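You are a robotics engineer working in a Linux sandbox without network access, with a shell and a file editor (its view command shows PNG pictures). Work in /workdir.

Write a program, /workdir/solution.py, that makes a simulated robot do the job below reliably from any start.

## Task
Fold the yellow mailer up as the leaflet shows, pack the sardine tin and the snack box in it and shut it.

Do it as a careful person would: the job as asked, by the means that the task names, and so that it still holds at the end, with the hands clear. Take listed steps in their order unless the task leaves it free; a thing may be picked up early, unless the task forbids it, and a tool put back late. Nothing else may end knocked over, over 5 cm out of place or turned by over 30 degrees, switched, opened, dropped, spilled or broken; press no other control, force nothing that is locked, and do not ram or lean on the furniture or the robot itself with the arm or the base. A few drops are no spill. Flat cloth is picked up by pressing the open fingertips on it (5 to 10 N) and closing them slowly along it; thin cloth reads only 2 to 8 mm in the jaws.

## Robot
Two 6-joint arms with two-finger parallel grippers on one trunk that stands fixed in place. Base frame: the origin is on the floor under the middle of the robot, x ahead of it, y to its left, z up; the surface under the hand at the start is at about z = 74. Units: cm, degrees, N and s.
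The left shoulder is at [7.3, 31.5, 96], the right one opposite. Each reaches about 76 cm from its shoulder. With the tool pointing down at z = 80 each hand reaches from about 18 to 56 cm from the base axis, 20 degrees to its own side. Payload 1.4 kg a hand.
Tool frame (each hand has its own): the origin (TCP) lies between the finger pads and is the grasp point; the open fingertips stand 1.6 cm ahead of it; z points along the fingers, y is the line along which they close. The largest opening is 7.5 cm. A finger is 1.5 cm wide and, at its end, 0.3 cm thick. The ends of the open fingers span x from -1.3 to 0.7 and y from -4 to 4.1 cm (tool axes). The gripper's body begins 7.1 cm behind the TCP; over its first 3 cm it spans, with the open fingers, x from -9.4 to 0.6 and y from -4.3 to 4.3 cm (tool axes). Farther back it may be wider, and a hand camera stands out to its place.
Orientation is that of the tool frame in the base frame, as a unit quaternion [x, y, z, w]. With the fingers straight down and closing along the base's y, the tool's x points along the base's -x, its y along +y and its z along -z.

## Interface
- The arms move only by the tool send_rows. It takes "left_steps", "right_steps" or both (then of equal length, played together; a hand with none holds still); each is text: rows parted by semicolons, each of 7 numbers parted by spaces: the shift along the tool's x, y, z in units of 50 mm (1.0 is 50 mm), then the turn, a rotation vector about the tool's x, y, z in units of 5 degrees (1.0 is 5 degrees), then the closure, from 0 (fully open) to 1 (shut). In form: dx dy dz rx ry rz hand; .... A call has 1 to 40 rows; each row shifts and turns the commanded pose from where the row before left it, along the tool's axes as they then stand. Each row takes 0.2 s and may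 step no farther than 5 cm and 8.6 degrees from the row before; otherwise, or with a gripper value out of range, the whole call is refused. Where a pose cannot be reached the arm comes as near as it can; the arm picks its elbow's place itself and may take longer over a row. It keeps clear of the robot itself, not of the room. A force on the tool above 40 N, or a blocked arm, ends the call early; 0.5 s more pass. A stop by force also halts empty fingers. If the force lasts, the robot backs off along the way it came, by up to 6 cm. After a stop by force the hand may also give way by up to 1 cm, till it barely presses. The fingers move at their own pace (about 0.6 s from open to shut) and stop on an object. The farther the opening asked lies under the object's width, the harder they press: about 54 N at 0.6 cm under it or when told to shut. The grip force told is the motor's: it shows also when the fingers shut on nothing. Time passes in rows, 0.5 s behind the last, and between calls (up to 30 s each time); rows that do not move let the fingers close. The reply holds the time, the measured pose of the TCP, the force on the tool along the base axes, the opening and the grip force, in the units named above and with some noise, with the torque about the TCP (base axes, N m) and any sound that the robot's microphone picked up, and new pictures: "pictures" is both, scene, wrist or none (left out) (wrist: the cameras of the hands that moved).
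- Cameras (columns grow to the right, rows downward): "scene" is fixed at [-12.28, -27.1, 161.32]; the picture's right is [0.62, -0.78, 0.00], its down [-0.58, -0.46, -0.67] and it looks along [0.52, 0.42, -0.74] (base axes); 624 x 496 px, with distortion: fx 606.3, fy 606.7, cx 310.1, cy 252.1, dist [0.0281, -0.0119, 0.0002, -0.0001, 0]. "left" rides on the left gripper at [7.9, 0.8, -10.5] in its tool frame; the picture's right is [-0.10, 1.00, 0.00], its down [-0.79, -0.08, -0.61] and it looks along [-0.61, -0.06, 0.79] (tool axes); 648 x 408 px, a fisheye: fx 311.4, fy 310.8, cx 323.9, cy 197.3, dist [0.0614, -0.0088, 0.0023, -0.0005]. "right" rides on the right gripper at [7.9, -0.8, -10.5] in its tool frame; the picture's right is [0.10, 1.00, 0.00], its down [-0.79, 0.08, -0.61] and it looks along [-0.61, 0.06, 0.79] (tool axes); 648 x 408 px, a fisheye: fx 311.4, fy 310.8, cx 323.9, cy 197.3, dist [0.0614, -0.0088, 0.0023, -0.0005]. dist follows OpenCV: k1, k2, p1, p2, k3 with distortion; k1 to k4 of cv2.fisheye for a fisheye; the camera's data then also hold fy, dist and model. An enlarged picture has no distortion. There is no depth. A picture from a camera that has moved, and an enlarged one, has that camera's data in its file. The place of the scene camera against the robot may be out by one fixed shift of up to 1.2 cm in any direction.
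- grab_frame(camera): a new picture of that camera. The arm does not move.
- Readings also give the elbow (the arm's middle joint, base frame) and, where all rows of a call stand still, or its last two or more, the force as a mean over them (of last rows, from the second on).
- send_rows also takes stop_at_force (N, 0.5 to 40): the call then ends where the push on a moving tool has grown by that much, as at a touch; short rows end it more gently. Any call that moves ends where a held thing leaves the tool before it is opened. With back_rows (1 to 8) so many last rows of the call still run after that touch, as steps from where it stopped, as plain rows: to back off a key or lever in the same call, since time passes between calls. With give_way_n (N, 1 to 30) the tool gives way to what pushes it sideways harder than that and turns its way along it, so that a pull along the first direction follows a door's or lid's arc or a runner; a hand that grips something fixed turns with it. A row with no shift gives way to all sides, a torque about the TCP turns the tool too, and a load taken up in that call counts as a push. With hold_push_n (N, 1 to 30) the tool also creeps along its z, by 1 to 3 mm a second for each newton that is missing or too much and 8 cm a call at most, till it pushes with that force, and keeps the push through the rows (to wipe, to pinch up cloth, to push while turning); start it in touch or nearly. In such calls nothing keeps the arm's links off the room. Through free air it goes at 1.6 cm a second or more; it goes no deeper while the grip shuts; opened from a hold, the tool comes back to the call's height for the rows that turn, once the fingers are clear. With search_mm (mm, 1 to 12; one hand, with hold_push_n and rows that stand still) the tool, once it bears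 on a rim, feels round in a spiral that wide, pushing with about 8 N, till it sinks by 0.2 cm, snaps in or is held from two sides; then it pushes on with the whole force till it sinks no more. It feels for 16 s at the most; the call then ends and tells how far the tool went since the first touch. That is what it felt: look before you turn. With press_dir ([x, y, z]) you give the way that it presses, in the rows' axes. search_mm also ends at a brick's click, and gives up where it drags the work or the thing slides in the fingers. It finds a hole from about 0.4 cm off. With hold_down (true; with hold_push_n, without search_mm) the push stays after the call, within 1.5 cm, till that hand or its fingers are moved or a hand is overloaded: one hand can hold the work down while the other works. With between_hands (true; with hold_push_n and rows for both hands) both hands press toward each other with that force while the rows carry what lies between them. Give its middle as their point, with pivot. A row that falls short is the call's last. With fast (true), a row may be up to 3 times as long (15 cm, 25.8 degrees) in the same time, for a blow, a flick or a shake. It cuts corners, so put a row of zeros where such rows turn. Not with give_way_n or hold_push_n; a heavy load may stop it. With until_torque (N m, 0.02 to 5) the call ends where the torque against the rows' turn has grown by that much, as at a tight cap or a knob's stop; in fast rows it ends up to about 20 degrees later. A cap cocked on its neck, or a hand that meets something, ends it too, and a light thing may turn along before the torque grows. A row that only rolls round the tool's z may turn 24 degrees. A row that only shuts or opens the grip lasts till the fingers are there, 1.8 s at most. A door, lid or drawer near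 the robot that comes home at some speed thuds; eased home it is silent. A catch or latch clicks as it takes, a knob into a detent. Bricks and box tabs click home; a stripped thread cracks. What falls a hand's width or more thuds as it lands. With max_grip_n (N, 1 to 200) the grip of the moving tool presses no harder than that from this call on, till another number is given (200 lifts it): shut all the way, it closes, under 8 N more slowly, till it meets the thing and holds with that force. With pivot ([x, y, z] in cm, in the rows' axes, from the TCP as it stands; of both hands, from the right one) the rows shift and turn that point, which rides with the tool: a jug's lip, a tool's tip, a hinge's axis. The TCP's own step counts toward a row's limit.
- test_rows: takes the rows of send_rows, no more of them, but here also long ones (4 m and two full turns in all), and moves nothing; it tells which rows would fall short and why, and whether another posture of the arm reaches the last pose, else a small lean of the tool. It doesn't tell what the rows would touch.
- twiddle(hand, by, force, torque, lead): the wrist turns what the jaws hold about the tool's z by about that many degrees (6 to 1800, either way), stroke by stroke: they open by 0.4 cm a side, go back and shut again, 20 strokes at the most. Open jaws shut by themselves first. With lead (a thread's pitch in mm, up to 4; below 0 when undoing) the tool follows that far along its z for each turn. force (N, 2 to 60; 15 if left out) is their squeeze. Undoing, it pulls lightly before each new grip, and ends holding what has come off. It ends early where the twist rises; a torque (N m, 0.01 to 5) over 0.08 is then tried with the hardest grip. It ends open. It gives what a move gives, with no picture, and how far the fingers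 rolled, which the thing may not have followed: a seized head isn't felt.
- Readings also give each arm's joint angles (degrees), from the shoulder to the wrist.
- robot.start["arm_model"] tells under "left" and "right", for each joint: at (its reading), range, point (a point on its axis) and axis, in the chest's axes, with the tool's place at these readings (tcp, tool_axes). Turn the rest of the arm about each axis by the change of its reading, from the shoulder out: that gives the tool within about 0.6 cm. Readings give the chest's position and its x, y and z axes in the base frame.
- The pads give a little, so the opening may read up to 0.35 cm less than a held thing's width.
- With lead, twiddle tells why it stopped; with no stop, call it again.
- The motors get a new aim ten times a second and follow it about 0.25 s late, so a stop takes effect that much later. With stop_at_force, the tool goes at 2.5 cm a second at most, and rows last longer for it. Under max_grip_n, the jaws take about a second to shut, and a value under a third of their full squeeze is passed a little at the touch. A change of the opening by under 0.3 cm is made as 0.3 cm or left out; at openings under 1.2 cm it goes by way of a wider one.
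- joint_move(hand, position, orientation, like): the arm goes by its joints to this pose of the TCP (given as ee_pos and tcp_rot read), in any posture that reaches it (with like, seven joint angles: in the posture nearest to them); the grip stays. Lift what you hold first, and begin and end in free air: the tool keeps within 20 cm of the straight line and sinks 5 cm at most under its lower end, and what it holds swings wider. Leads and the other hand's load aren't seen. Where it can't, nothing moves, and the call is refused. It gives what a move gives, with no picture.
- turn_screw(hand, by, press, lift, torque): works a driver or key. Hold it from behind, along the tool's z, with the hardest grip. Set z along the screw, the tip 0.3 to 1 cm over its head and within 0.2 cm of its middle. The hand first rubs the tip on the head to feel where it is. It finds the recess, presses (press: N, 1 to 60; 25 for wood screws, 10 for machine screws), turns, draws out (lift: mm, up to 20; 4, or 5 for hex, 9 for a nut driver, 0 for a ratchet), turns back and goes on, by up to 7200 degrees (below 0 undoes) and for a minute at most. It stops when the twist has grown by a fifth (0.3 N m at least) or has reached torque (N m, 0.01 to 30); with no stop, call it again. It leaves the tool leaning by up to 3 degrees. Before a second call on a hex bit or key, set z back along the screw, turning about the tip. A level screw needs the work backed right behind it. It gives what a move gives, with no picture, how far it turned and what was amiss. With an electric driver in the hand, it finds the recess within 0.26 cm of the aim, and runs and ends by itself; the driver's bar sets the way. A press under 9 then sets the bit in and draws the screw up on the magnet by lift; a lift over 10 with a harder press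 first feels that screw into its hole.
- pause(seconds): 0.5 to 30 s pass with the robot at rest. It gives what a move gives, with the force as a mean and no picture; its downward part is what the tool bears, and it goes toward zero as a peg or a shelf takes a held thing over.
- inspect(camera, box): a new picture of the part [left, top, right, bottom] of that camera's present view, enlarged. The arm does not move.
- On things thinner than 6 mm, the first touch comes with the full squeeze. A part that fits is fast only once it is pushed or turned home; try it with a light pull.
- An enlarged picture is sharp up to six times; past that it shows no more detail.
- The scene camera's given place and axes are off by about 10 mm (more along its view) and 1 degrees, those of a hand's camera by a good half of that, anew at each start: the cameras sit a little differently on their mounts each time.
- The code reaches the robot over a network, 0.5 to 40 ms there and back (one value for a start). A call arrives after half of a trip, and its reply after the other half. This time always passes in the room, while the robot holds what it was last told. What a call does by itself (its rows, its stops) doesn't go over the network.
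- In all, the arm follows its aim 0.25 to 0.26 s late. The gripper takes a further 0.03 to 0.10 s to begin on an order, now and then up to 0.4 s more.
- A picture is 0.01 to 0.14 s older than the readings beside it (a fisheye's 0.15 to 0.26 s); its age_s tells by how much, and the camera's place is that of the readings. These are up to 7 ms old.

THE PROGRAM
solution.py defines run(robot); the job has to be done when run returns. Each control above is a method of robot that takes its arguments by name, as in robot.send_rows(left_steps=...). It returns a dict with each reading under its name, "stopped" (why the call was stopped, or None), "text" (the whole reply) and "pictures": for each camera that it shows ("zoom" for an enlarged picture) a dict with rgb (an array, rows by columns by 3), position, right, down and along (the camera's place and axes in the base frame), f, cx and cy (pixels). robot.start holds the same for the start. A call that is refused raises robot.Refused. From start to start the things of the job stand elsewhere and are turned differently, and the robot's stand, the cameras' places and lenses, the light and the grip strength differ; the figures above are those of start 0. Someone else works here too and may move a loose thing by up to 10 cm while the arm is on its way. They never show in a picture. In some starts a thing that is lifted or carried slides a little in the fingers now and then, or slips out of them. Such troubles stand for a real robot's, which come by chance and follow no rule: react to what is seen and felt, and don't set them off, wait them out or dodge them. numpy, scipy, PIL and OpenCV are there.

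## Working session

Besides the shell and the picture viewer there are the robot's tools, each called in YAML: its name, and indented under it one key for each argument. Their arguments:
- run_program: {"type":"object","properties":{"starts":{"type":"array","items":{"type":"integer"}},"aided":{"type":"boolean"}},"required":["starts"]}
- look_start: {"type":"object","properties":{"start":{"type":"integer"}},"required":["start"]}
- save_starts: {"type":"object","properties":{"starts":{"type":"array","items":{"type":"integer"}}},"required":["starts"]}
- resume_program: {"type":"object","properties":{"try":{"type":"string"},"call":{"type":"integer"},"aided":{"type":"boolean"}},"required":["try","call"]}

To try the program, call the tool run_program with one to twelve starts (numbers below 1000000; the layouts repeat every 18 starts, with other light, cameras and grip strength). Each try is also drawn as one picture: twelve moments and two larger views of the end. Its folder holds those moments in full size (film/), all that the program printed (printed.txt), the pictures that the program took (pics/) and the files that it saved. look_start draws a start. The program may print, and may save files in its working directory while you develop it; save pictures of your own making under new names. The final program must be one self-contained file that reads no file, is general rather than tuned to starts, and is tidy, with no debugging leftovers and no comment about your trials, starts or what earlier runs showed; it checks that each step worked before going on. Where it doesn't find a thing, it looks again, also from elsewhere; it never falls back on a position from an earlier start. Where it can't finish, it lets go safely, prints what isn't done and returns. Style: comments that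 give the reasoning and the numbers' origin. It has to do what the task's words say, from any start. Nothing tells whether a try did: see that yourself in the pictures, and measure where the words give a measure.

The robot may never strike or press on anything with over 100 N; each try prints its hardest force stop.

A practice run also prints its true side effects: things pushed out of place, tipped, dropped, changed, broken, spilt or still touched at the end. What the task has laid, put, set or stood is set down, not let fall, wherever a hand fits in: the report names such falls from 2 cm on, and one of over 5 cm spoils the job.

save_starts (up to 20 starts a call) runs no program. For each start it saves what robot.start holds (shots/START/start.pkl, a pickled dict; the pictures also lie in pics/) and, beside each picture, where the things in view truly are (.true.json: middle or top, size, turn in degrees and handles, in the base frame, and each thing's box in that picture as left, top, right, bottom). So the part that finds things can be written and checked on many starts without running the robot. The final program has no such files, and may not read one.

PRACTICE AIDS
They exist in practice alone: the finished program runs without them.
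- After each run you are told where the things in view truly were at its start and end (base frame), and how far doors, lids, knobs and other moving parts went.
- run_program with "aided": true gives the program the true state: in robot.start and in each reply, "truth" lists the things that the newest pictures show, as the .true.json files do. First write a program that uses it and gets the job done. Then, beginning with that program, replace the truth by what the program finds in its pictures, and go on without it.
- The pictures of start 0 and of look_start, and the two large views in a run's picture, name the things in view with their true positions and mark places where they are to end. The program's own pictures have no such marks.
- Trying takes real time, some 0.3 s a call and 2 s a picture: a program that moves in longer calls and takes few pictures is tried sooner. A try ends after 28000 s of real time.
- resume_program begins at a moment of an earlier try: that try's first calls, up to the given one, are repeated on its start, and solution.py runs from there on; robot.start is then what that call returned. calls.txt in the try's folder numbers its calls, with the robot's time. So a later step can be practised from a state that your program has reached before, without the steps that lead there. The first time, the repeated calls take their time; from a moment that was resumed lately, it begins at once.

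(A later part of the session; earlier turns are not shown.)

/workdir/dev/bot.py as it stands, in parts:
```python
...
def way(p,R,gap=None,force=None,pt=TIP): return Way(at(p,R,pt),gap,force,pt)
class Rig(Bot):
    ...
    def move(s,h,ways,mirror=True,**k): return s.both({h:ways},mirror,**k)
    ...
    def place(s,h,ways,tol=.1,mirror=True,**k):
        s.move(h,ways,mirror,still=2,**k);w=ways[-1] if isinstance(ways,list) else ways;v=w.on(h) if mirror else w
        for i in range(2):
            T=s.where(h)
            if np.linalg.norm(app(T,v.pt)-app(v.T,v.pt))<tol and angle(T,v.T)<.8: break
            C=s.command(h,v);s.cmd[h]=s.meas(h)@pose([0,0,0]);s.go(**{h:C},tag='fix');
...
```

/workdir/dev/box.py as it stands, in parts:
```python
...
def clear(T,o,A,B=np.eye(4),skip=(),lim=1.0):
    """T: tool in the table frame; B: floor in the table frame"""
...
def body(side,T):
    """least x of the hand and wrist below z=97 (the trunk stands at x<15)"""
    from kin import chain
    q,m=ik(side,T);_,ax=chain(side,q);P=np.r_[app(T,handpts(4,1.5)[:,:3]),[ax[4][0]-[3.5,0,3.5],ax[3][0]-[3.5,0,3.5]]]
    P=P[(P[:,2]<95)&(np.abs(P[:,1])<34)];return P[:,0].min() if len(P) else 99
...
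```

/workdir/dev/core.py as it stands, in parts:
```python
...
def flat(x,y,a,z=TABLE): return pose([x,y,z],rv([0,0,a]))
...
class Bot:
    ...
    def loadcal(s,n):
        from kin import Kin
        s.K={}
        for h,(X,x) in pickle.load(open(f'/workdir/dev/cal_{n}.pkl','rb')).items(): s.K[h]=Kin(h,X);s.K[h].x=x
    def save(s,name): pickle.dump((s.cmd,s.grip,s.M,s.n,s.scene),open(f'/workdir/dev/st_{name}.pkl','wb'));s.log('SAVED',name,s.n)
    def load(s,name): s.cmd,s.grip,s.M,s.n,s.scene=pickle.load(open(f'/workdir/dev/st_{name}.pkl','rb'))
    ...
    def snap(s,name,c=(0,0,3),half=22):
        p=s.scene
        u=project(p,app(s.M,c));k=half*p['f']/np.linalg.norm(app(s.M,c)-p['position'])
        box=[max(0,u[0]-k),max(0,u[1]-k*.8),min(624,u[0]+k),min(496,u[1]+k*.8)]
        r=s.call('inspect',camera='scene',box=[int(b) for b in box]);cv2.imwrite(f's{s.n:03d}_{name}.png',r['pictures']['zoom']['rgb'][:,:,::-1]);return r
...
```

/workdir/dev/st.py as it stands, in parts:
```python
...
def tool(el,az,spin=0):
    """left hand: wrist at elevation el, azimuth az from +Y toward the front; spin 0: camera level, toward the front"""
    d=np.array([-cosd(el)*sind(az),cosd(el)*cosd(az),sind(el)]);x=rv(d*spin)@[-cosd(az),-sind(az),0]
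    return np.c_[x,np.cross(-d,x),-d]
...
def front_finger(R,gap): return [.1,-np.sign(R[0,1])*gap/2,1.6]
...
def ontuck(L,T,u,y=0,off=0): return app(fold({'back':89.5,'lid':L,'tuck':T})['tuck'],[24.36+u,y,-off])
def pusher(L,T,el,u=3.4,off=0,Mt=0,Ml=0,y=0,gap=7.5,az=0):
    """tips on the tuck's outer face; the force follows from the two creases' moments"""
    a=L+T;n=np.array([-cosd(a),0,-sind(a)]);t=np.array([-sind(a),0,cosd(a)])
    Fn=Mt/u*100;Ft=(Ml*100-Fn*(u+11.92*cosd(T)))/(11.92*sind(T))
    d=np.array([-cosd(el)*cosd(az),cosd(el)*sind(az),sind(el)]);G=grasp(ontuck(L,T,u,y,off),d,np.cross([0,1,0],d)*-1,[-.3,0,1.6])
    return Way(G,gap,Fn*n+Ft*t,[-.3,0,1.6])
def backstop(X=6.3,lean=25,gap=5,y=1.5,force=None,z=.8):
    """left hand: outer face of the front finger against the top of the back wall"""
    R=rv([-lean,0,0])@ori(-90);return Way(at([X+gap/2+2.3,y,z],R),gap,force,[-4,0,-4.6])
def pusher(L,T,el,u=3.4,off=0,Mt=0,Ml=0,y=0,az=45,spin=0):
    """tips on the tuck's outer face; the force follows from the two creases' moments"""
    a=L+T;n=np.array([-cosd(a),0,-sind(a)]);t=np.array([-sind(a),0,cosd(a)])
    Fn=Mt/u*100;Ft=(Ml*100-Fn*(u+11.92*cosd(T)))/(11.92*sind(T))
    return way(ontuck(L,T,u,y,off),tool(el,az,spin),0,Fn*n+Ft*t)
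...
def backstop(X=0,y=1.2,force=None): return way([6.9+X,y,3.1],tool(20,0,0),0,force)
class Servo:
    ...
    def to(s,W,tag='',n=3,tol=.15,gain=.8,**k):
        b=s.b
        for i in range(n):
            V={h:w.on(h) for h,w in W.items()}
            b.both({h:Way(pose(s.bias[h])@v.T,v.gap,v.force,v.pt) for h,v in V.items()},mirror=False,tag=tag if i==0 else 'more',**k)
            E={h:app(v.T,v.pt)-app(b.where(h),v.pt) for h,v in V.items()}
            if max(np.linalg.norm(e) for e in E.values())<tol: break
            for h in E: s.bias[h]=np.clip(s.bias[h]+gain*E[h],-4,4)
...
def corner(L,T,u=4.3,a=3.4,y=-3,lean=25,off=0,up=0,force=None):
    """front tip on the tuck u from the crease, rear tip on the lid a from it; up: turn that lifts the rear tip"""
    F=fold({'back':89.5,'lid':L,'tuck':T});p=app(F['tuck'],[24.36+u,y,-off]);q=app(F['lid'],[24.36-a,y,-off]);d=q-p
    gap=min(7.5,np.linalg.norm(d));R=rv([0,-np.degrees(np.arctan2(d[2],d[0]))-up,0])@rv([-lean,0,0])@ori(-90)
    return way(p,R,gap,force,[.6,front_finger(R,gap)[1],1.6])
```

```bash
cd /workdir; cat dev/box.py dev/st.py dev/exp.py; cat dev/l.sh dev/last.sh
```

```text
from core import *
# name: parent, hinge point, outward direction, outline (flat mailer frame)
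def _both(h): return h+[(x,-y) for x,y in h[::-1] if y]
PAN={'floor':(None,(0,0),(1,0),_both([(-6.15,10.32),(6.15,10.32)])),
 'front':('floor',(-6.15,0),(-1,0),_both([(-11.31,0),(-11.45,.55),(-11.85,.95),(-12.4,1.1),(-12.4,10.03),(-6.15,10.03)])),
 'back':('floor',(6.15,0),(1,0),_both([(6.15,10.03),(12.44,10.03)])),
 'lid':('back',(12.44,0),(1,0),_both([(12.44,9.23),(24.36,9.23)])),
 'tuck':('lid',(24.36,0),(1,0),_both([(24.36,8.76),(28.0,8.75),(28.75,8.57),(29.49,8.09),(29.93,7.4),(30.12,6.65)]))}
for s,c in((1,'L'),(-1,'R')):
    for n,p,y,o in(('fe','front',10.,[(-12.19,10),(-11.96,13.25),(-10.6,15.71),(-6.85,15.71),(-6.47,15.35),(-6.47,10)]),
      ('be','back',10.,[(6.47,10),(6.47,15.35),(6.85,15.71),(10.66,15.71),(12.04,13.25),(12.25,10)]),
      ('out','floor',10.32,[(-6.3,10.32),(-6.3,16.63),(6.3,16.63),(6.3,10.32)]),
      ('top','out'+c,16.63,[(-5.87,16.63),(-5.87,17.31),(5.87,17.31),(5.87,16.63)]),
      ('in','top'+c,17.31,[(-5.87,17.31),(-5.57,23.37),(5.57,23.37),(5.87,17.31)]),
      ('wing','lid',9.21,[(12.7,9.21),(12.9,10.15),(13.29,11.03),(13.99,11.91),(15.04,12.86),(16.49,13.85),(17.8,14.59),(21.88,14.59),(23.74,9.21)])):
        PAN[n+c]=(p,({'fe':-6.15,'be':6.15,'wing':12.44}.get(n,0),s*y),(0,s),[(a,s*b) for a,b in o])
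HINGE={n:pose([*h,.15],rv([0,0,np.degrees(np.arctan2(d[1],d[0]))])) for n,(p,h,d,o) in PAN.items()}
def fold(A):
    """flat -> folded transform of each panel"""
    F={}
    for n,(p,*_) in PAN.items(): F[n]=np.eye(4) if p is None else F[p]@HINGE[n]@pose([0,0,0],rv([0,-A.get(n,0),0]))@inv(HINGE[n])
    return F
def handpts(o,d=.45):
    P=[]
    for h in np.arange(0,8.7,d):
        xb=np.interp(h,[0,2.7,4.3,5.4,6.3,8.6],[-.45,-2.6,-4.6,-6.5,-9.3,-9.4]);t=np.interp(h,[0,3,6.5,8.5],[.25,.7,2.4,2.4])
        for x in np.linspace(xb,.7,int((.7-xb)/d)+2):
            for s in(1,-1):
                P+=[(x,s*o/2,1.6-h,s),(x,s*(o/2+t),1.6-h,s)]
    for x in np.arange(-9.4,.7,d*1.5):
        for y in np.arange(-4.3,4.4,d*1.5): P+=[(x,y,1.6-8.6,0),(x,y,1.6-10.3,0)]
    for h in np.arange(10.3,22,1):
        for a in np.arange(0,6.28,.35): P.append((-4.44+3.1*np.cos(a),3.1*np.sin(a),1.6-h,0))
    for t in np.linspace(0,1,10): P+=[(t*8,y,1.6-11-t*3,2) for y in(-.6,.6)]
    for x in(7,8.4,9.8):
        for y in(-1.6,0,1.6):
            for h in(11.9,13.4,15): P.append((x,y,1.6-h,2))
    return np.array(P)
def pandist(n,Q):
    o=np.array(PAN[n][3],float);a=o;e=np.roll(o,-1,0)-o;d=Q[:,None,:2]-a
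    t=np.clip((d*e).sum(2)/((e*e).sum(1)+1e-9),0,1);D=np.linalg.norm(d-t[...,None]*e,axis=2).min(1)
    cr=((a[:,1]>Q[:,None,1])!=(a[:,1]+e[:,1]>Q[:,None,1]))&(d[...,0]<e[:,0]*d[...,1]/np.where(e[:,1]==0,1e-9,e[:,1]))
    D[cr.sum(1)%2==1]=0
    return np.hypot(D,np.maximum(np.abs(Q[:,2]-.15)-.15,0))
def clear(T,o,A,B=np.eye(4),skip=(),lim=1.0):
    """T: tool in the table frame; B: floor in the table frame"""
    H=handpts(o);P=app(T,H[:,:3]);F=fold(A);out={}
    def note(n,d):
        i=d.argmin()
        if d[i]<lim: out[n]=f"{d[i]:.1f}@{'bc+-'[[0,2,1,-1].index(H[i,3])]}h{1.6-H[i,2]:.0f}x{H[i,0]:.0f}"
    note('table',P[:,2])
    for n in PAN:
        Q=app(inv(B@F[n]),P);d=pandist(n,Q)
        if n in skip: d[np.abs(H[:,3])==1]=9
        note(n,d)
    return out
def draw(items,eye=(-50,-40,45),look=(0,0,6),f=620,size=(400,330)):
    eye=np.array(eye,float);z=np.array(look)-eye;z/=np.linalg.norm(z);x=np.cross(z,[0,0,1]);x/=np.linalg.norm(x)
    c=dict(position=eye,along=z,right=x,down=np.cross(z,x),f=f,cx=size[0]/2,cy=size[1]/2);im=np.full((size[1],size[0],3),235,np.uint8);L=[]
    for it in items:
        if isinstance(it[0],dict):
            F=fold(it[0]);B=it[1] if len(it)>1 else np.eye(4)
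            for n in PAN: P=app(B@F[n],[(*p,.15) for p in PAN[n][3]]);L.append((np.linalg.norm(P.mean(0)-eye)+(20 if P[:,2].max()<.5 else 0),P,1))
        else:
            for p in app(it[0],handpts(it[1],.6)[:,:3]): L.append((np.linalg.norm(p-eye),p,0))
    for d,P,k in sorted(L,key=lambda t:-t[0]):
        u=project(c,P).round().astype(np.int32)
        if k: cv2.fillPoly(im,[u],(60,200,240));cv2.polylines(im,[u],True,(0,70,110),1,cv2.LINE_AA)
        else: cv2.circle(im,tuple(map(int,u)),1,(60,60,60),-1)
    return im
def grasp(tip,dirn,cam,pt=TIP):
    """tool with its tip at `tip`, wrist in direction dirn, camera side toward cam"""
    z=-np.array(dirn,float);z/=np.linalg.norm(z);x=np.array(cam,float)-z*(z@cam);x/=np.linalg.norm(x)
    return at(tip,np.c_[x,np.cross(z,x),z],pt)
def body(side,T):
    """least x of the hand and wrist below z=97 (the trunk stands at x<15)"""
    from kin import chain
    q,m=ik(side,T);_,ax=chain(side,q);P=np.r_[app(T,handpts(4,1.5)[:,:3]),[ax[4][0]-[3.5,0,3.5],ax[3][0]-[3.5,0,3.5]]]
    P=P[(P[:,2]<95)&(np.abs(P[:,1])<34)];return P[:,0].min() if len(P) else 99
sind=lambda a:np.sin(np.radians(a));cosd=lambda a:np.cos(np.radians(a))
from bot import *
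def wallgrip(th,la=20,y=5,r=2.4,gap=None,force=None,B=np.eye(4),back=0):
    d=np.array([-cosd(la),sind(la),0]);G=grasp(np.array([-6.15-r,y,.15])+back*d,d,[sind(la),cosd(la),0])
    return Way(B@fold({'front':th})['front']@G,gap,force)
def tilt(phi,lift=0): return pose([-6.15,0,.15+lift],rv([0,-phi,0]))@pose([6.15,0,-.15])
def eargrip(th,ep,phi,gap=None,force=None,back=0,al=29,r=3.2,y=12.3):
    d=np.array([sind(al),cosd(al),0]);G=grasp(np.array([6.15+r,y,.15])+back*d,d,[-cosd(al),sind(al),0])
    return Way(tilt(phi)@fold({'back':th,'beL':ep})['beL']@G,gap,force)
def rolled(psi): return pose([6.15,0,.15],rv([0,psi,0]))@pose([-6.15,0,-.15])
def tool(el,az,spin=0):
    """left hand: wrist at elevation el, azimuth az from +Y toward the front; spin 0: camera level, toward the front"""
    d=np.array([-cosd(el)*sind(az),cosd(el)*cosd(az),sind(el)]);x=rv(d*spin)@[-cosd(az),-sind(az),0]
    return np.c_[x,np.cross(-d,x),-d]
def onlid(th,r,y,off=0): return app(fold({'back':th})['back'],[6.15+r,y,-off])
def lidgrip(th,al,r=13.5,y=8,gap=None,force=None,back=0,L=0,flip=1,B=np.eye(4)):
    d=np.array([sind(al),cosd(al),0]);G=grasp(np.array([6.15+r,y,.15])+back*d,d,flip*np.array([-cosd(al),sind(al),0]))
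    return Way(B@fold({'back':th,'lid':L})['lid']@G,gap,force)
LID=[(30,15,17.5,2.2,16,0),(30,15,10.5,2.2,16,0),(50,15,9.8,1.5,17,0),(75,14.3,8.8,1.,20,3),(100,13,8,.7,28,6),(115,12,7.5,.6,40,8),(128,11,7.5,.5,52,10),(138,9.6,7.5,.4,58,10),(147,8.5,7.5,.3,62,10)]
def lidway(k): return way(onlid(*k[:4]),tool(*k[4:]),0)
def onear(n,th,ep,u,r,off):
    s=1 if n=='back' else -1;k=n[0]+'eL'
    return app(fold({n:th,k:ep})[k],[s*(6.15+r),10+u,-off])
BEAR=[(0,8,1.5,1.8,30,2),(0,4.2,1.5,1.8,30,2),(30,4.2,1.5,.8,30,10),(60,4.2,1.5,.6,30,18),(90,4.2,1.4,.4,30,25),(120,4.2,1.4,.3,30,28),(145,4.3,1.4,.4,30,30),(160,4.4,1.4,.5,30,32)]
def bear(k,th=86): return way(onear('back',th,*k[:4]),tool(k[4],k[5],SPIN),0)
SPIN=10
FEAR=[(0,8,3,1.6,42,5),(0,4,3,1.6,42,5),(30,4.1,3,.6,42,5),(60,4.2,3,.6,42,3),(90,4.2,3,.6,42,0),(120,4.2,3,.5,42,-3),(145,4.3,3,.4,42,-6),(160,4.4,3,.3,42,-8)]
def fear(k): return way(onear('front',90,*k[:4]),tool(k[4],k[5],-90),0)
def siderow(lean,la): return rv([-lean,0,0])@rv([0,-la,0])@DOWN
def onside(a,g,u,off,x=-1.5):
    A={'outL':a,'topL':g/2,'inL':g/2};return app(fold(A)['inL'],[x,17.31+u,-off]),A
# outer angle, fold angle, distance along the inner wall, offset, lean, gap
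SIDEP=[(20,0,4,1.6,55,0),(40,0,4,.7,55,0),(65,0,4,.35,55,0),(90,0,4,.3,50,3),(90,30,4,.25,42,6),(90,60,4,.15,34,6.5),(90,85,4,.1,26,6.5),(90,105,4,0,20,6),(90,130,4,0,14,4.8),(90,155,4,0,7,3.1),(90,172,4,0,2,1.8)]
def sideway(k,la=20):
    p,A=onside(*k[:4]);return way(p,siderow(k[4],la),k[5],pt=[.1,-k[5]/2,1.6])
def heel(rho,s=1): return pose([0,-s*10.32,0],rv([s*rho,0,0]))@pose([0,s*10.32,0])
BEAR=[(0,8,2,1.8,30,2),(0,4.2,2,1.8,30,2),(30,4.2,2.4,.6,30,10),(60,4.2,2.8,.4,30,18),(90,4.2,2.8,.3,30,25),(120,4.2,2.2,.3,30,28),(145,4.3,1.3,.4,30,30),(160,4.4,.5,.5,30,32)]
# outer angle, fold angle, distance along the inner wall, offset, lean, gap, lean to the front, X
SIDEP=[(20,0,4,1.6,55,0,22,1),(40,0,4,.7,55,0,28,1.5),(65,0,4,.35,52,0,38,2.2),(90,0,4,.3,46,3,45,2.5),(90,30,4,.25,40,6,45,2.5),(90,60,4,.15,32,6.5,45,2.5),(90,85,4,.1,25,6.5,45,2.5),(90,105,4.1,0,18,6,45,2.5),(90,130,4.3,0,10,4.8,45,2.5),(90,150,4.8,0,3,3.8,45,2.5)]
def sideway(k):
    p,A=onside(*k[:4],k[7]);return way(p,siderow(k[4],k[6]),k[5],pt=[.1,-k[5]/2,1.6])
def sidegrip(gap=None,z=1.4,y=9.95,B=np.eye(4)): return Way(B@at([2.5,y,z],siderow(0,45)),gap)
def sideroll(b,g,h,hold):
    R=siderow(58,22)
    b.move(g,way([1,28,8],R,0),tag='near')
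    b.move(h,hold(heel(11,-1)),tag='heel',step=1,turn=2)
    b.place(g,way([1,27,1.2],R,0),tag='low');b.move(g,way([1,21.5,1.2],R,0),tag='under')
    b.both({g:sideway(SIDEP[0]),h:hold(np.eye(4))},tag='s20',step=1,turn=2)
    for k in SIDEP[1:]: b.move(g,sideway(k),step=1.5,tag=f's{k[0]}/{k[1]}')
    b.move(g,sidegrip(3.2,1.3,9.3),tag='low',still=2,step=.7)
    b.move(g,sidegrip(0,1.3,9.9),tag='close',still=5)
    b.jaw(g,1.2,still=2,tag='ease')
    for f in(5,18):
        w=sidegrip(1.2,.8,9.9);w.force=[0,0,-f];w.pt=np.array([.6,0,-7.1]);b.move(g,w,tag=f'press{f}',step=.5,still=3)
    b.move(g,sidegrip(1.2,1.6),tag='up')
def ears(b,g,th):
    b.move(g,[way([9,22,8],tool(30,2,10),0)],tag='near')
    b.place(g,bear(BEAR[0],th),tag='b0')
    b.move(g,[bear(k,th) for k in BEAR[1:]],step=1.5,tag='bear',still=12)
    b.move(g,[bear(k,th) for k in BEAR[-2:3:-1]]+[way([0,14,4],tool(30,20,10),0)],tag='back',step=2)
    b.move(g,[way([-2,19,9],tool(42,5,-40),0),way([-8,19,6],tool(42,5,-90),0)],tag='over')
    b.place(g,fear(FEAR[0]),tag='f0')
    b.move(g,[fear(k) for k in FEAR[1:]],step=1.5,tag='fear',still=12)
    b.move(g,[fear(k) for k in FEAR[-2:3:-1]]+[way([-1,14,5],tool(42,0,-90),0),way([-1,22,10],tool(42,0,-60),0)],tag='back',step=2)
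BEAR=[(0,8,1.5,1.8,30,2),(0,4.2,1.5,1.8,30,2),(30,4.2,1.5,.8,30,10),(60,4.2,1.5,.6,30,18),(90,4.2,1.4,.4,30,25),(120,4.2,1.4,.3,30,28),(145,4.3,1.4,.4,30,30),(160,4.4,1.4,.5,30,32)]
def onside(a,g,u,off,x=-1.5):
    t=min(.72*g,92);A={'outL':a,'topL':t,'inL':g-t};return app(fold(A)['inL'],[x,17.31+u,-off]),A
SIDEP=[(20,0,4.4,1.5,55,0,22,1),(40,0,4.5,.7,55,0,28,1.5),(65,0,4.6,.3,52,0,38,2.2),(92,0,4.6,.1,46,3,45,2.5),(90,35,4.6,.1,40,6,45,2.5),(90,65,4.6,0,32,7,45,2.5),(90,90,4.6,0,25,7.2,45,2.5),(90,112,4.7,0,18,6.5,45,2.5),(90,135,4.9,0,10,5,45,2.5),(90,152,5.2,0,3,3.8,45,2.5)]
def sideroll(b,g,h,hold):
    R=siderow(58,22)
    b.move(g,way([1,28,8],R,0),tag='near')
    b.move(h,hold(heel(10,-1)),tag='heel',step=1,turn=2)
    b.place(g,way([1,27,1.2],R,0),tag='low');b.move(g,way([1,21.8,1.2],R,0),tag='under')
    b.both({g:sideway(SIDEP[0]),h:hold(np.eye(4))},tag='s20',step=1,turn=2)
    for k in SIDEP[1:]:
        w=sideway(k)
        if k[1]>80: w.force=np.array([0,0,-3.])
        b.move(g,w,step=1.5,tag=f's{k[0]}/{k[1]}')
    w=sidegrip(3.2,1.2,9.3);w.force=np.array([0,0,-3.])
    b.move(g,w,tag='low',still=2,step=.7)
    b.move(g,sidegrip(0,1.2,9.9),tag='close',still=5)
    b.jaw(g,1.2,still=2,tag='ease')
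    for f in(5,18):
        w=sidegrip(1.2,.8,9.9);w.force=[0,0,-f];w.pt=np.array([.6,0,-7.1]);b.move(g,w,tag=f'press{f}',step=.5,still=3)
    b.move(g,sidegrip(1.2,1.6),tag='up')
def front_finger(R,gap): return [.1,-np.sign(R[0,1])*gap/2,1.6]
def onwing(ep,u,off,r=5.2,L=0): return app(fold({'back':88.5,'lid':L,'wingL':ep})['wingL'],[12.44+r,9.21+u,-off])
WING=[(0,8,1.6,5),(0,3.9,1.6,5),(30,4,.3,6),(60,4,.3,6.5),(90,4,.4,6.5),(120,4,.2,5.6),(145,4,.1,3.8)]
def wingway(k,el=18):
    R=tool(el,0,-90);return way(onwing(*k[:3]),R,k[3],pt=front_finger(R,k[3]))
def wingpinch(gap=0): return way([6.3,5.2,11.6],tool(18,0,-90),gap)
# wing angle, distance out, offset, gap, lid angle, force
WING=[(0,8,1.6,5,0,0),(0,4,1.6,5,0,0),(20,4.2,.3,6,13,4),(45,4.2,.3,7,16,4),(70,4.2,.3,7.5,11,4),(95,4.1,.3,7.5,3,4),(120,4,.2,6.2,0,4),(145,4,.1,4.2,0,4)]
def wingway(k,el=18):
    R=tool(el,0,-90);return way(onwing(*k[:3],L=k[4]),R,k[3],k[5]*np.array([-cosd(k[0]),-sind(k[0]),0]),pt=front_finger(R,k[3]))
def tuckgrip(L,T,gap=None,de=10,u=3.6,y=7.0,flip=1,back=0,force=None,off=0):
    d=np.array([-sind(de),cosd(de),0]);G=grasp(np.array([24.36+u,y,.15+off])+back*d,d,flip*np.array([cosd(de),sind(de),0]))
    return Way(fold({'back':89.5,'lid':L,'tuck':T})['tuck']@G,gap,force)
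def ontuck(L,T,u,y=0,off=0): return app(fold({'back':89.5,'lid':L,'tuck':T})['tuck'],[24.36+u,y,-off])
def pusher(L,T,el,u=3.4,off=0,Mt=0,Ml=0,y=0,gap=7.5,az=0):
    """tips on the tuck's outer face; the force follows from the two creases' moments"""
    a=L+T;n=np.array([-cosd(a),0,-sind(a)]);t=np.array([-sind(a),0,cosd(a)])
    Fn=Mt/u*100;Ft=(Ml*100-Fn*(u+11.92*cosd(T)))/(11.92*sind(T))
    d=np.array([-cosd(el)*cosd(az),cosd(el)*sind(az),sind(el)]);G=grasp(ontuck(L,T,u,y,off),d,np.cross([0,1,0],d)*-1,[-.3,0,1.6])
    return Way(G,gap,Fn*n+Ft*t,[-.3,0,1.6])
def backstop(X=6.3,lean=25,gap=5,y=1.5,force=None,z=.8):
    """left hand: outer face of the front finger against the top of the back wall"""
    R=rv([-lean,0,0])@ori(-90);return Way(at([X+gap/2+2.3,y,z],R),gap,force,[-4,0,-4.6])
def pusher(L,T,el,u=3.4,off=0,Mt=0,Ml=0,y=0,az=45,spin=0):
    """tips on the tuck's outer face; the force follows from the two creases' moments"""
    a=L+T;n=np.array([-cosd(a),0,-sind(a)]);t=np.array([-sind(a),0,cosd(a)])
    Fn=Mt/u*100;Ft=(Ml*100-Fn*(u+11.92*cosd(T)))/(11.92*sind(T))
    return way(ontuck(L,T,u,y,off),tool(el,az,spin),0,Fn*n+Ft*t)
def pack(b,h,name,z,grip):
    M=b.M;t=b.truth[name];w=t['size'][1]
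    def ways(yaw): return [Way(flat(*t['centre'][:2],yaw)@at([0,0,zz],ori(0)),7.5) for zz in(12,.35)]
    yaw=max((t['yaw'],t['yaw']+180),key=lambda y:min(ik(h,v.T)[1] for v in ways(y)))
    b.M=np.eye(4);W=ways(yaw)
    b.move(h,Way(pose([0,0,5])@W[0].T,7.5),mirror=False,tag='above');b.place(h,Way(pose([0,0,-8])@W[0].T,7.5),mirror=False,tag='near');b.place(h,W[1],mirror=False,tag='down')
    b.jaw(h,0,still=8,max_grip_n=grip,tag='grip');b.log(b.last[h+'_grasp_force'])
    b.move(h,Way(W[0].T),mirror=False,tag='lift');b.M=M;b.box()
    R=ori(-90)
    b.move(h,[way([-3,19,12],R),way([-3,0,12],R)],tag='over');b.place(h,way([-.2,0,7.5],R),tag='over')
    b.place(h,way([-.2,0,z+1.4],R),tag='in',step=1.5);b.move(h,way([-.2,0,z+.3],R,force=[0,0,-2]),tag='set',step=.5,still=2)
    b.jaw(h,w+.7,still=3,tag='open',max_grip_n=200);b.move(h,[way([-.3,0,8],R,w+.7),way([-4,0,12],R,w+.7),way([-6,32,14],R,3)],tag='out');b.log(b.truth[name])
def holdfront(b,h):
    b.box();b.move(h,[wallgrip(89,42,4,gap=3,back=12),wallgrip(89,42,4,gap=3,back=7)],tag='pre');b.place(h,wallgrip(89,42,4,gap=2.6),tag='in');b.jaw(h,0,still=4,max_grip_n=200);b.box()
def letgo(b,h):
    b.jaw(h,2.6,still=3);b.box();b.move(h,wallgrip(89,42,4,gap=2.6,back=12),tag='letgo')
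def carry(b,h,x,y,a):
    b.move(h,wallgrip(89,42,4,B=pose([0,0,.4])),tag='up');b.M=flat(x,y,a);b.move(h,wallgrip(89,42,4,B=pose([0,0,.4])),tag='carry',step=1,turn=2);b.place(h,wallgrip(89,42,4),tag='down');b.box()
def wing(b,g,gap):
    b.move(g,[way([2,22,12],tool(25,0,-90),5)],tag='out')
    b.place(g,wingway(WING[0]),tag='w0')
    b.move(g,[wingway(k) for k in WING[1:]],step=1.5,tag='w145')
    b.move(g,wingpinch(3.2),tag='pre',step=1,still=2)
    b.move(g,wingpinch(gap),tag='pinch',max_grip_n=20,still=20)
    b.move(g,[wingway((*k[:4],0,0)) for k in WING[:4:-1]]+[wingway((60,5,.6,7.5,0,0)),way([2,22,12],tool(25,0,-90),5)],tag='back',step=1.5,max_grip_n=200)
def backstop(X=0,y=1.2,force=None): return way([6.9+X,y,3.1],tool(20,0,0),0,force)
class Servo:
    def __init__(s,b): s.b=b;s.bias={'left':np.zeros(3),'right':np.zeros(3)}
    def to(s,W,tag='',n=3,tol=.15,gain=.8,**k):
        b=s.b
        for i in range(n):
            V={h:w.on(h) for h,w in W.items()}
            b.both({h:Way(pose(s.bias[h])@v.T,v.gap,v.force,v.pt) for h,v in V.items()},mirror=False,tag=tag if i==0 else 'more',**k)
            E={h:app(v.T,v.pt)-app(b.where(h),v.pt) for h,v in V.items()}
            if max(np.linalg.norm(e) for e in E.values())<tol: break
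            for h in E: s.bias[h]=np.clip(s.bias[h]+gain*E[h],-4,4)
def vee(L,T,el=None,u=3.8,off=0,gap=4.3,y=-3,lean=0):
    """front fingertip on the tuck; the pitch is such that the rear fingertip touches the lid"""
    p=ontuck(L,T,u,y,off)
    if el is None:
        n=np.array([cosd(L-.5),0,sind(L-.5)]);d=(.15-(p-[6.15,0,6.44])@n)/gap
        el=90-(L-np.degrees(np.arccos(np.clip(d,-1,1))))
    R=rv([0,el-90,0])@rv([-lean,0,0])@ori(-90)
    return way(p,R,gap,None,front_finger(R,gap))
def lidpress(L,r=10,gap=7.5,y=-3,el=70,force=None):
    R=rv([0,el-90,0])@ori(-90);p=app(fold({'back':89.5,'lid':L})['lid'],[12.44+r,y,0])
    return way(p,R,gap,force,np.array(front_finger(R,gap))*[1,-1,1])
def corner(L,T,u=4.3,a=3.4,y=-3,lean=25,off=0,up=0,force=None):
    """front tip on the tuck u from the crease, rear tip on the lid a from it; up: turn that lifts the rear tip"""
    F=fold({'back':89.5,'lid':L,'tuck':T});p=app(F['tuck'],[24.36+u,y,-off]);q=app(F['lid'],[24.36-a,y,-off]);d=q-p
    gap=min(7.5,np.linalg.norm(d));R=rv([0,-np.degrees(np.arctan2(d[2],d[0]))-up,0])@rv([-lean,0,0])@ori(-90)
    return way(p,R,gap,force,[.6,front_finger(R,gap)[1],1.6])
from st import *
def run(robot):
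    b=Rig(robot);b.load('n');b.loadcal(15);h='right';g='left';b.box();s=Servo(b)
    P=lambda L,T,el=None,off=.1:vee(L,T,el,3.6,off,5,-3,15)
    b.move(g,[way([-3,8,26],tool(45,25,-30),5),P(0,41,50,off=3)],tag='near');b.place(g,P(0,41,50,off=1),tag='at')
    for k in[(10,45,50),(20,50,52),(30,55,55),(40,60,60),(46,70,65),(48,82,70),(50,94),(53,104),(58,109),(63,109),(67,107),(70,105)]:
        w=P(*k);s.to({g:w,h:backstop()},tag=f'{k[:2]} {app(w.T,w.pt).round(1)}',step=.7,turn=3,still=1,n=1 if k[0]<46 else 2)
    b.cam(g,'c');b.save('o');b.log(s.bias)
    b.snap('end',(0,0,8),22)
#!/bin/bash
/workdir/dev/last.sh ${1:-2} ${2:-600} | grep -v ' fix ' | sed -E 's/ (LBE|LFE|LIW|LOW|LWT|RFE|RBE|RIW|ROW|RWT|FW|BW)=(88|89|90|91|92)//g' | cut -c1-${3:-230}
#!/bin/bash
# last.sh [cols width]: log + montage of last run
rm -f /tmp/v.png; d=$(ls -d /workdir/runs/* | tail -1); echo $d; cat $d/log.txt; cd $d; ls s[0-9]*.png >/dev/null 2>&1 && /workdir/dev/mont.py /tmp/v.png ${1:-3} ${2:-500} s[0-9]*.png
```

```bash
cd /workdir/dev; cat > exp.py <<'E'
from st import *
def run(robot):
    b=Rig(robot);b.load('n');b.loadcal(15);h='right';g='left';b.box();s=Servo(b)
    b.move(g,[way([-3,8,26],tool(45,25,-30),7),corner(0,41,up=100,off=3)],tag='near');b.place(g,corner(0,41,up=100,off=1),tag='at')
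    for L,T,up in[(10,45,85),(20,50,70),(30,55,50),(40,58,25),(48,60,0)]:
        w=corner(L,T,up=up);s.to({g:w,h:backstop()},tag=f'{L,T} {app(w.T,w.pt).round(1)} {w.gap:.1f}',step=1,turn=4,still=1,n=1 if L<40 else 2)
    b.snap('a',(0,0,8),22)
    for L,T in[(50,70),(50,80),(52,90),(53,100),(54,110),(60,110),(66,108),(70,106)]:
        w=corner(L,T);s.to({g:w,h:backstop()},tag=f'{L,T} {app(w.T,w.pt).round(1)} {w.gap:.1f}',step=.7,turn=3,still=3,n=1);b.log(b.last['left_grasp_force'])
        if T==90: b.snap('b',(0,0,8),22)
    b.cam(g,'c');b.save('o');b.log(s.bias)
    b.snap('end',(0,0,8),22)
E
cat > /tmp/t.py <<'E'
import sys;sys.path.insert(0,'/workdir/dev')
from st import *
M=flat(41,-2.5,-4)
for L,T,up,off in[(0,41,100,3),(0,41,100,1),(10,45,85,0),(20,50,70,0),(30,55,50,0),(40,58,25,0),(48,60,0,0),(50,80,0,0),(54,110,0,0),(70,106,0,0)]:
    w=corner(L,T,up=up,off=off);print(L,T,ik('left',M@w.T)[0].round(),round(ik('left',M@w.T)[1]),round(w.gap,1),app(w.T,w.pt).round(1))
print(ik('left',M@way([-3,8,26],tool(45,25,-30),7).T))
E
python3 /tmp/t.py
```

```text
0 41 [-43.  36.  59.  45.  -1.  57.] 40 7.5 [ 5.9 -3.  23.7]
0 41 [-45.  32.  69.  39.  -0.  57.] 49 7.5 [ 4.4 -3.  22.4]
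10 45 [-47.  27.  79.  36.  -0.  54.] 52 7.2 [ 0.8 -3.  20.8]
20 50 [-49.  24.  86.  34.  -0.  51.] 54 7.1 [-1.7 -3.  19.3]
30 55 [-49.  26.  86.  37.  -4.  48.] 51 7.0 [-3.9 -3.  17.4]
40 58 [-46.  33.  78.  47. -14.  46.] 41 6.9 [-5.7 -3.  15.2]
48 60 [-43.  45.  63.  62. -24.  47.] 26 6.8 [-6.7 -3.  13.3]
50 80 [-47.  35.  84.  41. -15.  46.] 47 6.1 [-6.3 -3.  11.6]
54 110 [-53.  26. 109.   9.   2.  48.] 66 4.7 [-4.7 -3.   9.4]
70 106 [-58.  27. 123. -15.  14.  51.] 52 4.9 [-5.4 -3.   6.3]
(array([-21.00389739,   6.94567268, 100.34580035,  38.91883468,
       -31.69857967, -21.86049289]), np.float64(49.08116531849789))
```

resume_program:
  try: "052_start15"
  call: 322
  aided: true

```text
start 15: the program ran to its end; ended at 605 s after 23 calls; force stops 0; side effects: mailer flap is still touched; mailer back is still touched; mailer right side is still touched; picture: runs/056_start15/film.png
truly, at the start (base frame, cm): yellow mailer middle [41.2, 0.2, 74.1], turned -81.0 degrees; sardine tin middle [54.1, 31.5, 75.0], turned -29.0 degrees; yellow mailer inside top [41.6, 0.2, 74.3], turned -81.0 degrees; snack box middle [59.5, -28.3, 75.0], turned 142.0 degrees; saltine stack middle [50.2, 48.2, 78.3], turned -83.0 degrees; tomato paste can middle [50.2, 57.0, 78.3], turned -83.0 degrees; saltine stack middle [59.0, 57.0, 78.3], turned -97.0 degrees; salsa jar middle [59.0, 48.2, 78.0], turned -97.0 degrees; drying sachet pack middle [54.2, -51.0, 79.2], turned -83.0 degrees; storage caddy middle [56.2, 74.5, 77.0], turned -90.0 degrees; yellow mailer left inner wall middle [38.1, 20.4, 74.1], turned to 0.0 degrees (shut 90.0, open 0.0); tomato paste can middle [67.8, 48.2, 78.3], turned -97.0 degrees; salsa jar middle [67.8, 57.0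, 78.0], turned -83.0 degrees; yellow mailer right inner wall middle [44.4, -20.0, 74.1], turned to 0.0 degrees (shut 90.0, open 0.0); yellow mailer left wall top middle [38.6, 17.0, 74.1], turned to 0.0 degrees (shut 90.0, open 0.0); yellow mailer right front ear middle [34.1, -13.8, 74.1], turned to -0.0 degrees (shut 90.0, open 0.0)
truly, at the end (base frame, cm): yellow mailer middle [42.1, -2.9, 74.3], turned -100.0 degrees; yellow mailer back wall middle [48.1, -3.9, 77.6], turned to 90.6 degrees (shut 90.0, open 0.0); yellow mailer tuck flap middle [35.8, -1.8, 80.6], turned to 88.7 degrees (shut 90.0, open 0.0); yellow mailer lid middle [42.2, -2.9, 82.1], turned to 75.4 degrees (shut 90.0, open 0.0); yellow mailer front wall middle [36.0, -1.8, 77.3], turned to 91.2 degrees (shut 90.0, open 0.0); yellow mailer right lid wing middle [40.0, -11.7, 79.8], turned to 93.3 degrees (shut 90.0, open 0.0); yellow mailer right wall top middle [40.2, -12.6, 80.6], turned to 90.5 degrees (shut 90.0, open 0.0); yellow mailer right outer wall middle [40.3, -13.0, 77.5], turned to 90.4 degrees (shut 90.0, open 0.0); yellow mailer left lid wing middle [43.2, 6.1, 79.8], turned to 93.4 degrees (shut 90.0, open 0.0); yellow mailer left inner wall middle [43.7, 6.6, 77.5], turned to 89.6 degrees (shut 90.0, open 0.0); yellow mailer left wall top middle [43.7, 7.0, 80.6], turned to 89.7 degrees (shut 90.0, open 0.0); yellow mailer left front ear middle [40.5, 7.6, 77.2], turned to 89.6 degrees (shut 90.0, open 0.0); yellow mailer left outer wall middle [43.8, 7.3, 77.5], turned to 89.6 degrees (shut 90.0, open 0.0); leaflet middle [86.3, -2.3, 87.3], turned -85.0 degrees; drying sachet pack middle [54.2, -51.0, 79.2], turned -83.0 degrees
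truly, parts that move: yellow mailer left inner wall turns from 90 (shut) to 0 (open) degrees: 0 at the start, 0 to 89.6 on the way, 89.6 at the end; yellow mailer right inner wall turns from 90 (shut) to 0 (open) degrees: 0 at the start, 0 to 88.8 on the way, 88.8 at the end; yellow mailer left wall top turns from 90 (shut) to 0 (open) degrees: 0 at the start, 0 to 89.7 on the way, 89.7 at the end; yellow mailer right front ear turns from 90 (shut) to 0 (open) degrees: -0 at the start, -0 to 90 on the way, 90 at the end; yellow mailer back wall turns from 90 (shut) to 0 (open) degrees: 89.6 at the start, 89.6 to 91.2 on the way, 90.6 at the end; yellow mailer lid turns from 90 (shut) to 0 (open) degrees: 1.2 at the start, 1.2 to 75.4 on the way, 75.4 at the end; yellow mailer right outer wall turns from 90 (shut) to 0 (open) degrees: 89.6 at the start, 89.6 to 90.4 on the way, 90.4 at the end; yellow mailer right wall top turns from 90 (shut) to 0 (open) degrees: 90.6 at the start, 90.5 to 90.6 on the way, 90.5 at the end
```

```bash
cd /workdir; dev/l.sh 2 600
```

```text
/workdir/runs/056_start15
#323 near t580 L(6.01,-2.96,23.59) F(-8,7,-4) o7.28 | L=1 RWING=93 TF=41 M=[40.9, -2.5, 74.1],-4,t0 
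#324 at t581 L(4.48,-2.88,21.83) F(2,-2,1) o7.28 | L=1 RWING=93 TF=41 M=[40.9, -2.5, 74.1],-4,t0 
#327 (10, 45) [ 0.8 -3.  20.8] 7.2 t584 L(1.52,-3.20,21.50) F(3,-2,3) o7.28 R(6.86,-1.02,3.21) F(1,1,-1) o0.0 | L=6 RWING=93 TF=42 M=[40.9, -2.5, 74.1],-4,t0 
#328 (20, 50) [-1.7 -3.  19.3] 7.1 t585 L(-1.13,-3.21,19.93) F(-3,4,-1) o7.28 R(6.83,-1.20,3.15) F(1,1,-0) o0.0 | L=15 RWING=93 TF=53 M=[40.9, -2.5, 74.2],-4,t0 
#329 (30, 55) [-3.9 -3.  17.4] 7.0 t587 L(-3.61,-3.21,17.97) F(-0,2,2) o6.97 R(6.82,-1.20,3.15) F(-0,0,-0) o0.0 | L=26 RWING=93 TF=56 M=[40.9, -2.5, 74.2],-4,t0 
#330 (40, 58) [-5.7 -3.  15.2] 6.9 t588 L(-6.33,-3.18,14.65) F(-1,1,0) o6.97 R(6.82,-1.23,3.15) F(-1,0,-1) o0.0 | LWING=94 L=43 RWING=93 TF=56 M=[40.9, -2.5, 74.1],-4,t0 
#331 more t589 L(-6.13,-3.16,15.01) F(-2,1,0) o6.97 R(6.86,-1.20,3.18) F(-1,-0,0) o0.0 | LWING=94 L=42 RWING=93 TF=54 M=[40.9, -2.5, 74.1],-4,t0 
#332 (48, 60) [-6.7 -3.  13.3] 6.8 t591 L(-7.06,-3.19,13.33) F(0,-1,1) o6.97 R(6.97,-1.17,3.18) F(-1,0,1) o0.0 | LWING=94 L=49 RWING=93 TF=54 M=[40.9, -2.5, 74.1],-4,t0 
#333 more t592 L(-7.05,-3.17,13.38) F(-1,1,1) o6.97 R(6.98,-1.20,3.16) F(-2,-1,1) o0.0 | LWING=94 L=49 RWING=93 TF=54 M=[40.9, -2.5, 74.1],-4,t0 
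#335 (50, 70) [-6.7 -3.  12.2] 6.5 t593 L(-7.46,-2.98,12.22) F(-1,0,1) o6.39 R(6.97,-1.22,3.07) F(-0,-1,1) o0.0 | LWING=94 L=53 RWING=93 TF=58 M=[41.1, -2.5, 74.1],-4,t0 
0.8
#336 (50, 80) [-6.3 -3.  11.6] 6.1 t595 L(-7.34,-2.89,11.37) F(-1,-2,2) o6.11 R(6.99,-1.23,3.06) F(0,0,2) o0.0 | LWING=94 L=56 RWING=93 TF=63 M=[41.1, -2.4, 74.1],-4,t0 
1.3
#337 (52, 90) [-5.9 -3.  10.6] 5.7 t596 L(-6.81,-2.57,9.94) F(-1,-2,3) o5.86 R(7.42,-1.14,3.06) F(3,1,-1) o0.0 | LWING=94 L=61 RWING=93 TF=70 M=[41.5, -2.3, 74.1],-5,t0 
1.5
#339 (53, 100) [-5.4 -3.  10. ] 5.2 t598 L(-6.34,-2.49,9.16) F(-3,-0,2) o5.3 R(7.66,-1.30,3.04) F(4,1,-1) o0.0 | LWING=93 L=64 RWING=93 TF=76 M=[41.9, -2.5, 74.1],-6,t0 
1.6
#340 (54, 110) [-4.7 -3.   9.4] 4.7 t600 L(-5.23,-2.43,8.59) F(-4,1,2) o4.56 R(7.87,-1.70,2.99) F(6,1,-2) o0.0 | LWING=93 L=65 RWING=93 TF=96 M=[42.1, -2.7, 74.1],-8,t0 
2.0
#341 (60, 110) [-5.  -3.   8.3] 4.7 t602 L(-5.41,-2.31,7.72) F(-6,1,3) o4.56 R(8.06,-1.77,2.95) F(7,-2,-1) o0.0 | LWING=93 L=69 RWING=93 TF=95 M=[42.1, -2.7, 74.1],-9,t0 
2.1
#342 (66, 108) [-5.3 -3.   7.1] 4.8 t603 L(-5.65,-2.16,6.90) F(-7,2,4) o4.9 R(8.10,-1.81,3.08) F(9,-3,-3) o0.0 | LWING=93 L=73 RWING=93 TF=92 M=[42.1, -2.8, 74.2],-9,t1 
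2.3
#343 (70, 106) [-5.4 -3.   6.3] 4.9 t605 L(-5.83,-2.01,6.38) F(-12,6,10) o4.9 R(8.26,-1.80,3.32) F(11,-6,-2) o0.0 | LWING=93 L=75 RWING=93 TF=89 M=[42.1, -2.9, 74.3],-10,t1 
2.5
SAVED o 344
{'left': array([ 4.        , -2.27462604,  1.67690962]), 'right': array([-4.        ,  1.74827548, -0.20282721])}
```

View /tmp/v.png

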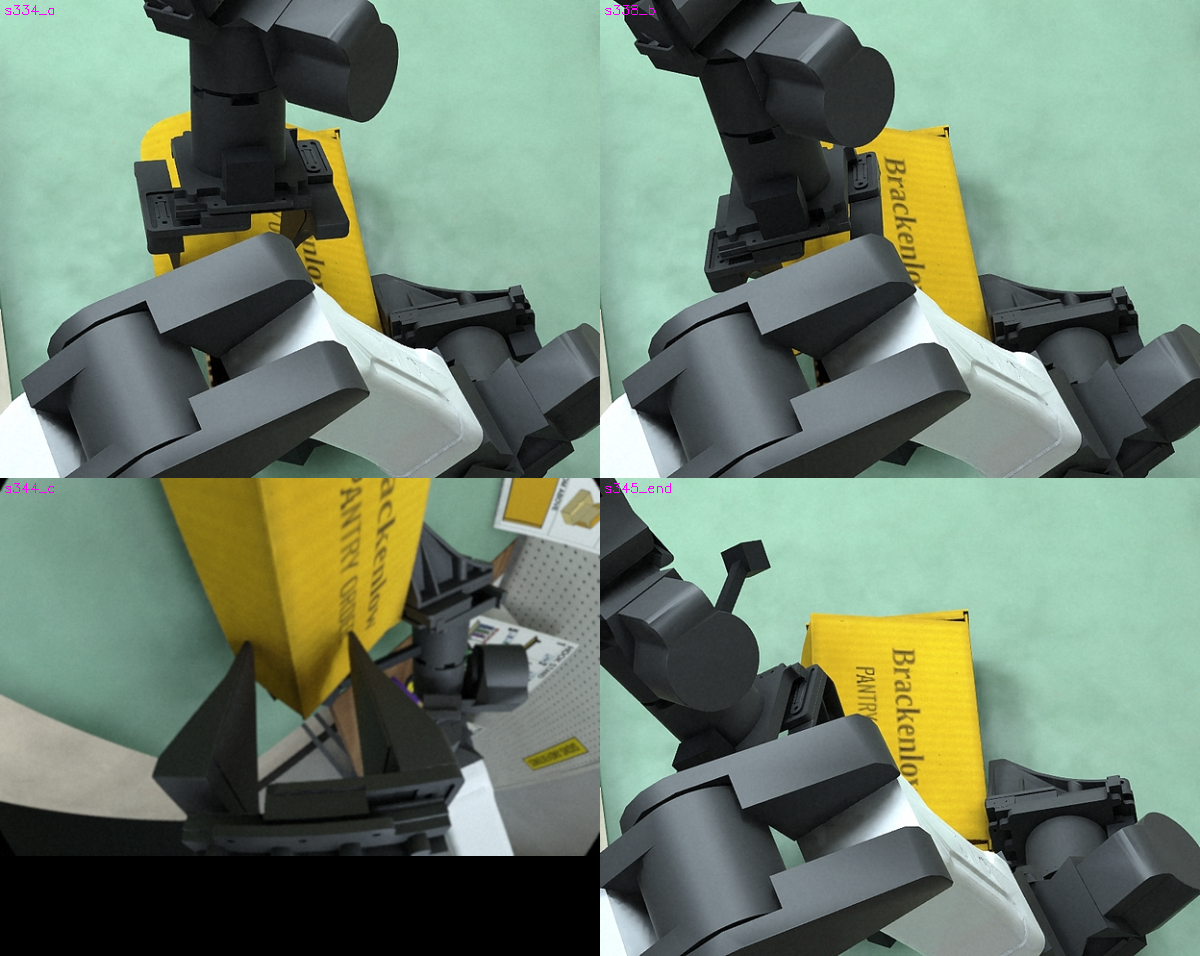

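```bash
cd /workdir/dev; cat >> st.py <<'E'
def padpush(L,T,u=4.3,y=-3,lean=25,off=0,over=1.5,k=1,gap=7.5):
    """front pad's tip on the tuck; the rear tip stays `over` clear of the lid's plane"""
    p=ontuck(L,T,u,y,off);n=np.array([cosd(L-.5),0,sind(L-.5)]);d=(.15+over-(p-[6.15,0,6.44])@n)/gap
    el=np.clip(90-(L-np.degrees(np.arccos(np.clip(d,-1,1)))),0,200)
    el=min(el,np.interp(L+T,[40,110,150],[45,65,60]))
    R=rv([0,el-90,0])@rv([-lean,0,0])@ori(-90)
    F=pusher(L,T,45,u,Mt=np.interp(T,[41,80,110],[0,.16,.22]),Ml=np.interp(L,[0,20,70],[0,.16,.22])).force*k
    return way(p,R,gap,F,[.6,front_finger(R,gap)[1],1.6])
E
cat > /tmp/t.py <<'E'
import sys;sys.path.insert(0,'/workdir/dev')
from st import *
M=flat(41,-2.5,-4)
for L,T in[(0,41),(10,45),(20,50),(30,55),(38,65),(42,80),(45,95),(47,110),(55,112),(62,110),(68,107)]:
    w=padpush(L,T);print(L,T,ik('left',M@w.T)[0].round(),round(ik('left',M@w.T)[1]),app(w.T,w.pt).round(1),w.force.round(1),round(np.degrees(np.arctan2(-w.T[2,2],w.T[0,2]))),round(body('left',M@w.T)),clear(w.T,7.5,dict(back=89.5,lid=L,tuck=T,front=90,outL=90,topL=90,inL=90,outR=90,topR=90,inR=90,feL=90,feR=90,beL=90,beR=90,wingL=93,wingR=93),lim=1.6))
E
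python3 /tmp/t.py
```

```text
0 41 [-49.  22.  90.  18.   8.  60.] 58 [ 3.6 -3.  21.7] [-0.  0.  0.] 45 99 {'tuck': '0.0@-h0x-0'}
10 45 [-50.  20.  93.  20.   8.  57.] 61 [ 0.8 -3.  20.8] [-0.5  0.  -0.1] 49 99 {'tuck': '0.0@-h0x-0'}
20 50 [-51.  19.  96.  22.   6.  53.] 65 [-1.7 -3.  19.3] [-0.9  0.  -0.6] 54 40 {'tuck': '0.0@-h0x-0'}
30 55 [-52.  19.  98.  23.   5.  51.] 65 [-3.9 -3.  17.4] [-0.4  0.  -1.3] 58 35 {'tuck': '0.0@-h0x0'}
38 65 [-52.  21.  99.  24.   1.  48.] 64 [-5.3 -3.  15.1] [ 0.8  0.  -2.2] 63 32 {'tuck': '0.0@-h0x1'}
42 80 [-52.  23. 102.  20.   1.  48.] 68 [-5.4 -3.  13.2] [ 2.3  0.  -2.9] 64 31 {'tuck': '0.0@-h0x1'}
45 95 [-52.  23. 105.  14.   3.  49.] 69 [-5.1 -3.  11.8] [ 3.1  0.  -3.1] 61 30 {'tuck': '0.0@-h0x1'}
47 110 [-52.  25. 106.  11.   3.  50.] 68 [-4.3 -3.  10.8] [ 4.1  0.  -3.5] 60 30 {'tuck': '0.0@-h0x1'}
55 112 [-52.  26. 108.   8.   3.  50.] 67 [-4.6 -3.   9.2] [ 4.6  0.  -3. ] 60 29 {'tuck': '0.0@-h0x1'}
62 110 [-53.  27. 110.   5.   4.  49.] 65 [-5.1 -3.   7.9] [ 4.8  0.  -2.5] 60 28 {'front': '1.5@-h0x1', 'tuck': '0.0@-h0x1'}
68 107 [-53.  28. 112.   2.   4.  49.] 63 [-5.4 -3.   6.7] [ 4.8  0.  -2. ] 60 28 {'front': '0.5@-h0x1', 'tuck': '0.0@-h0x1'}
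```

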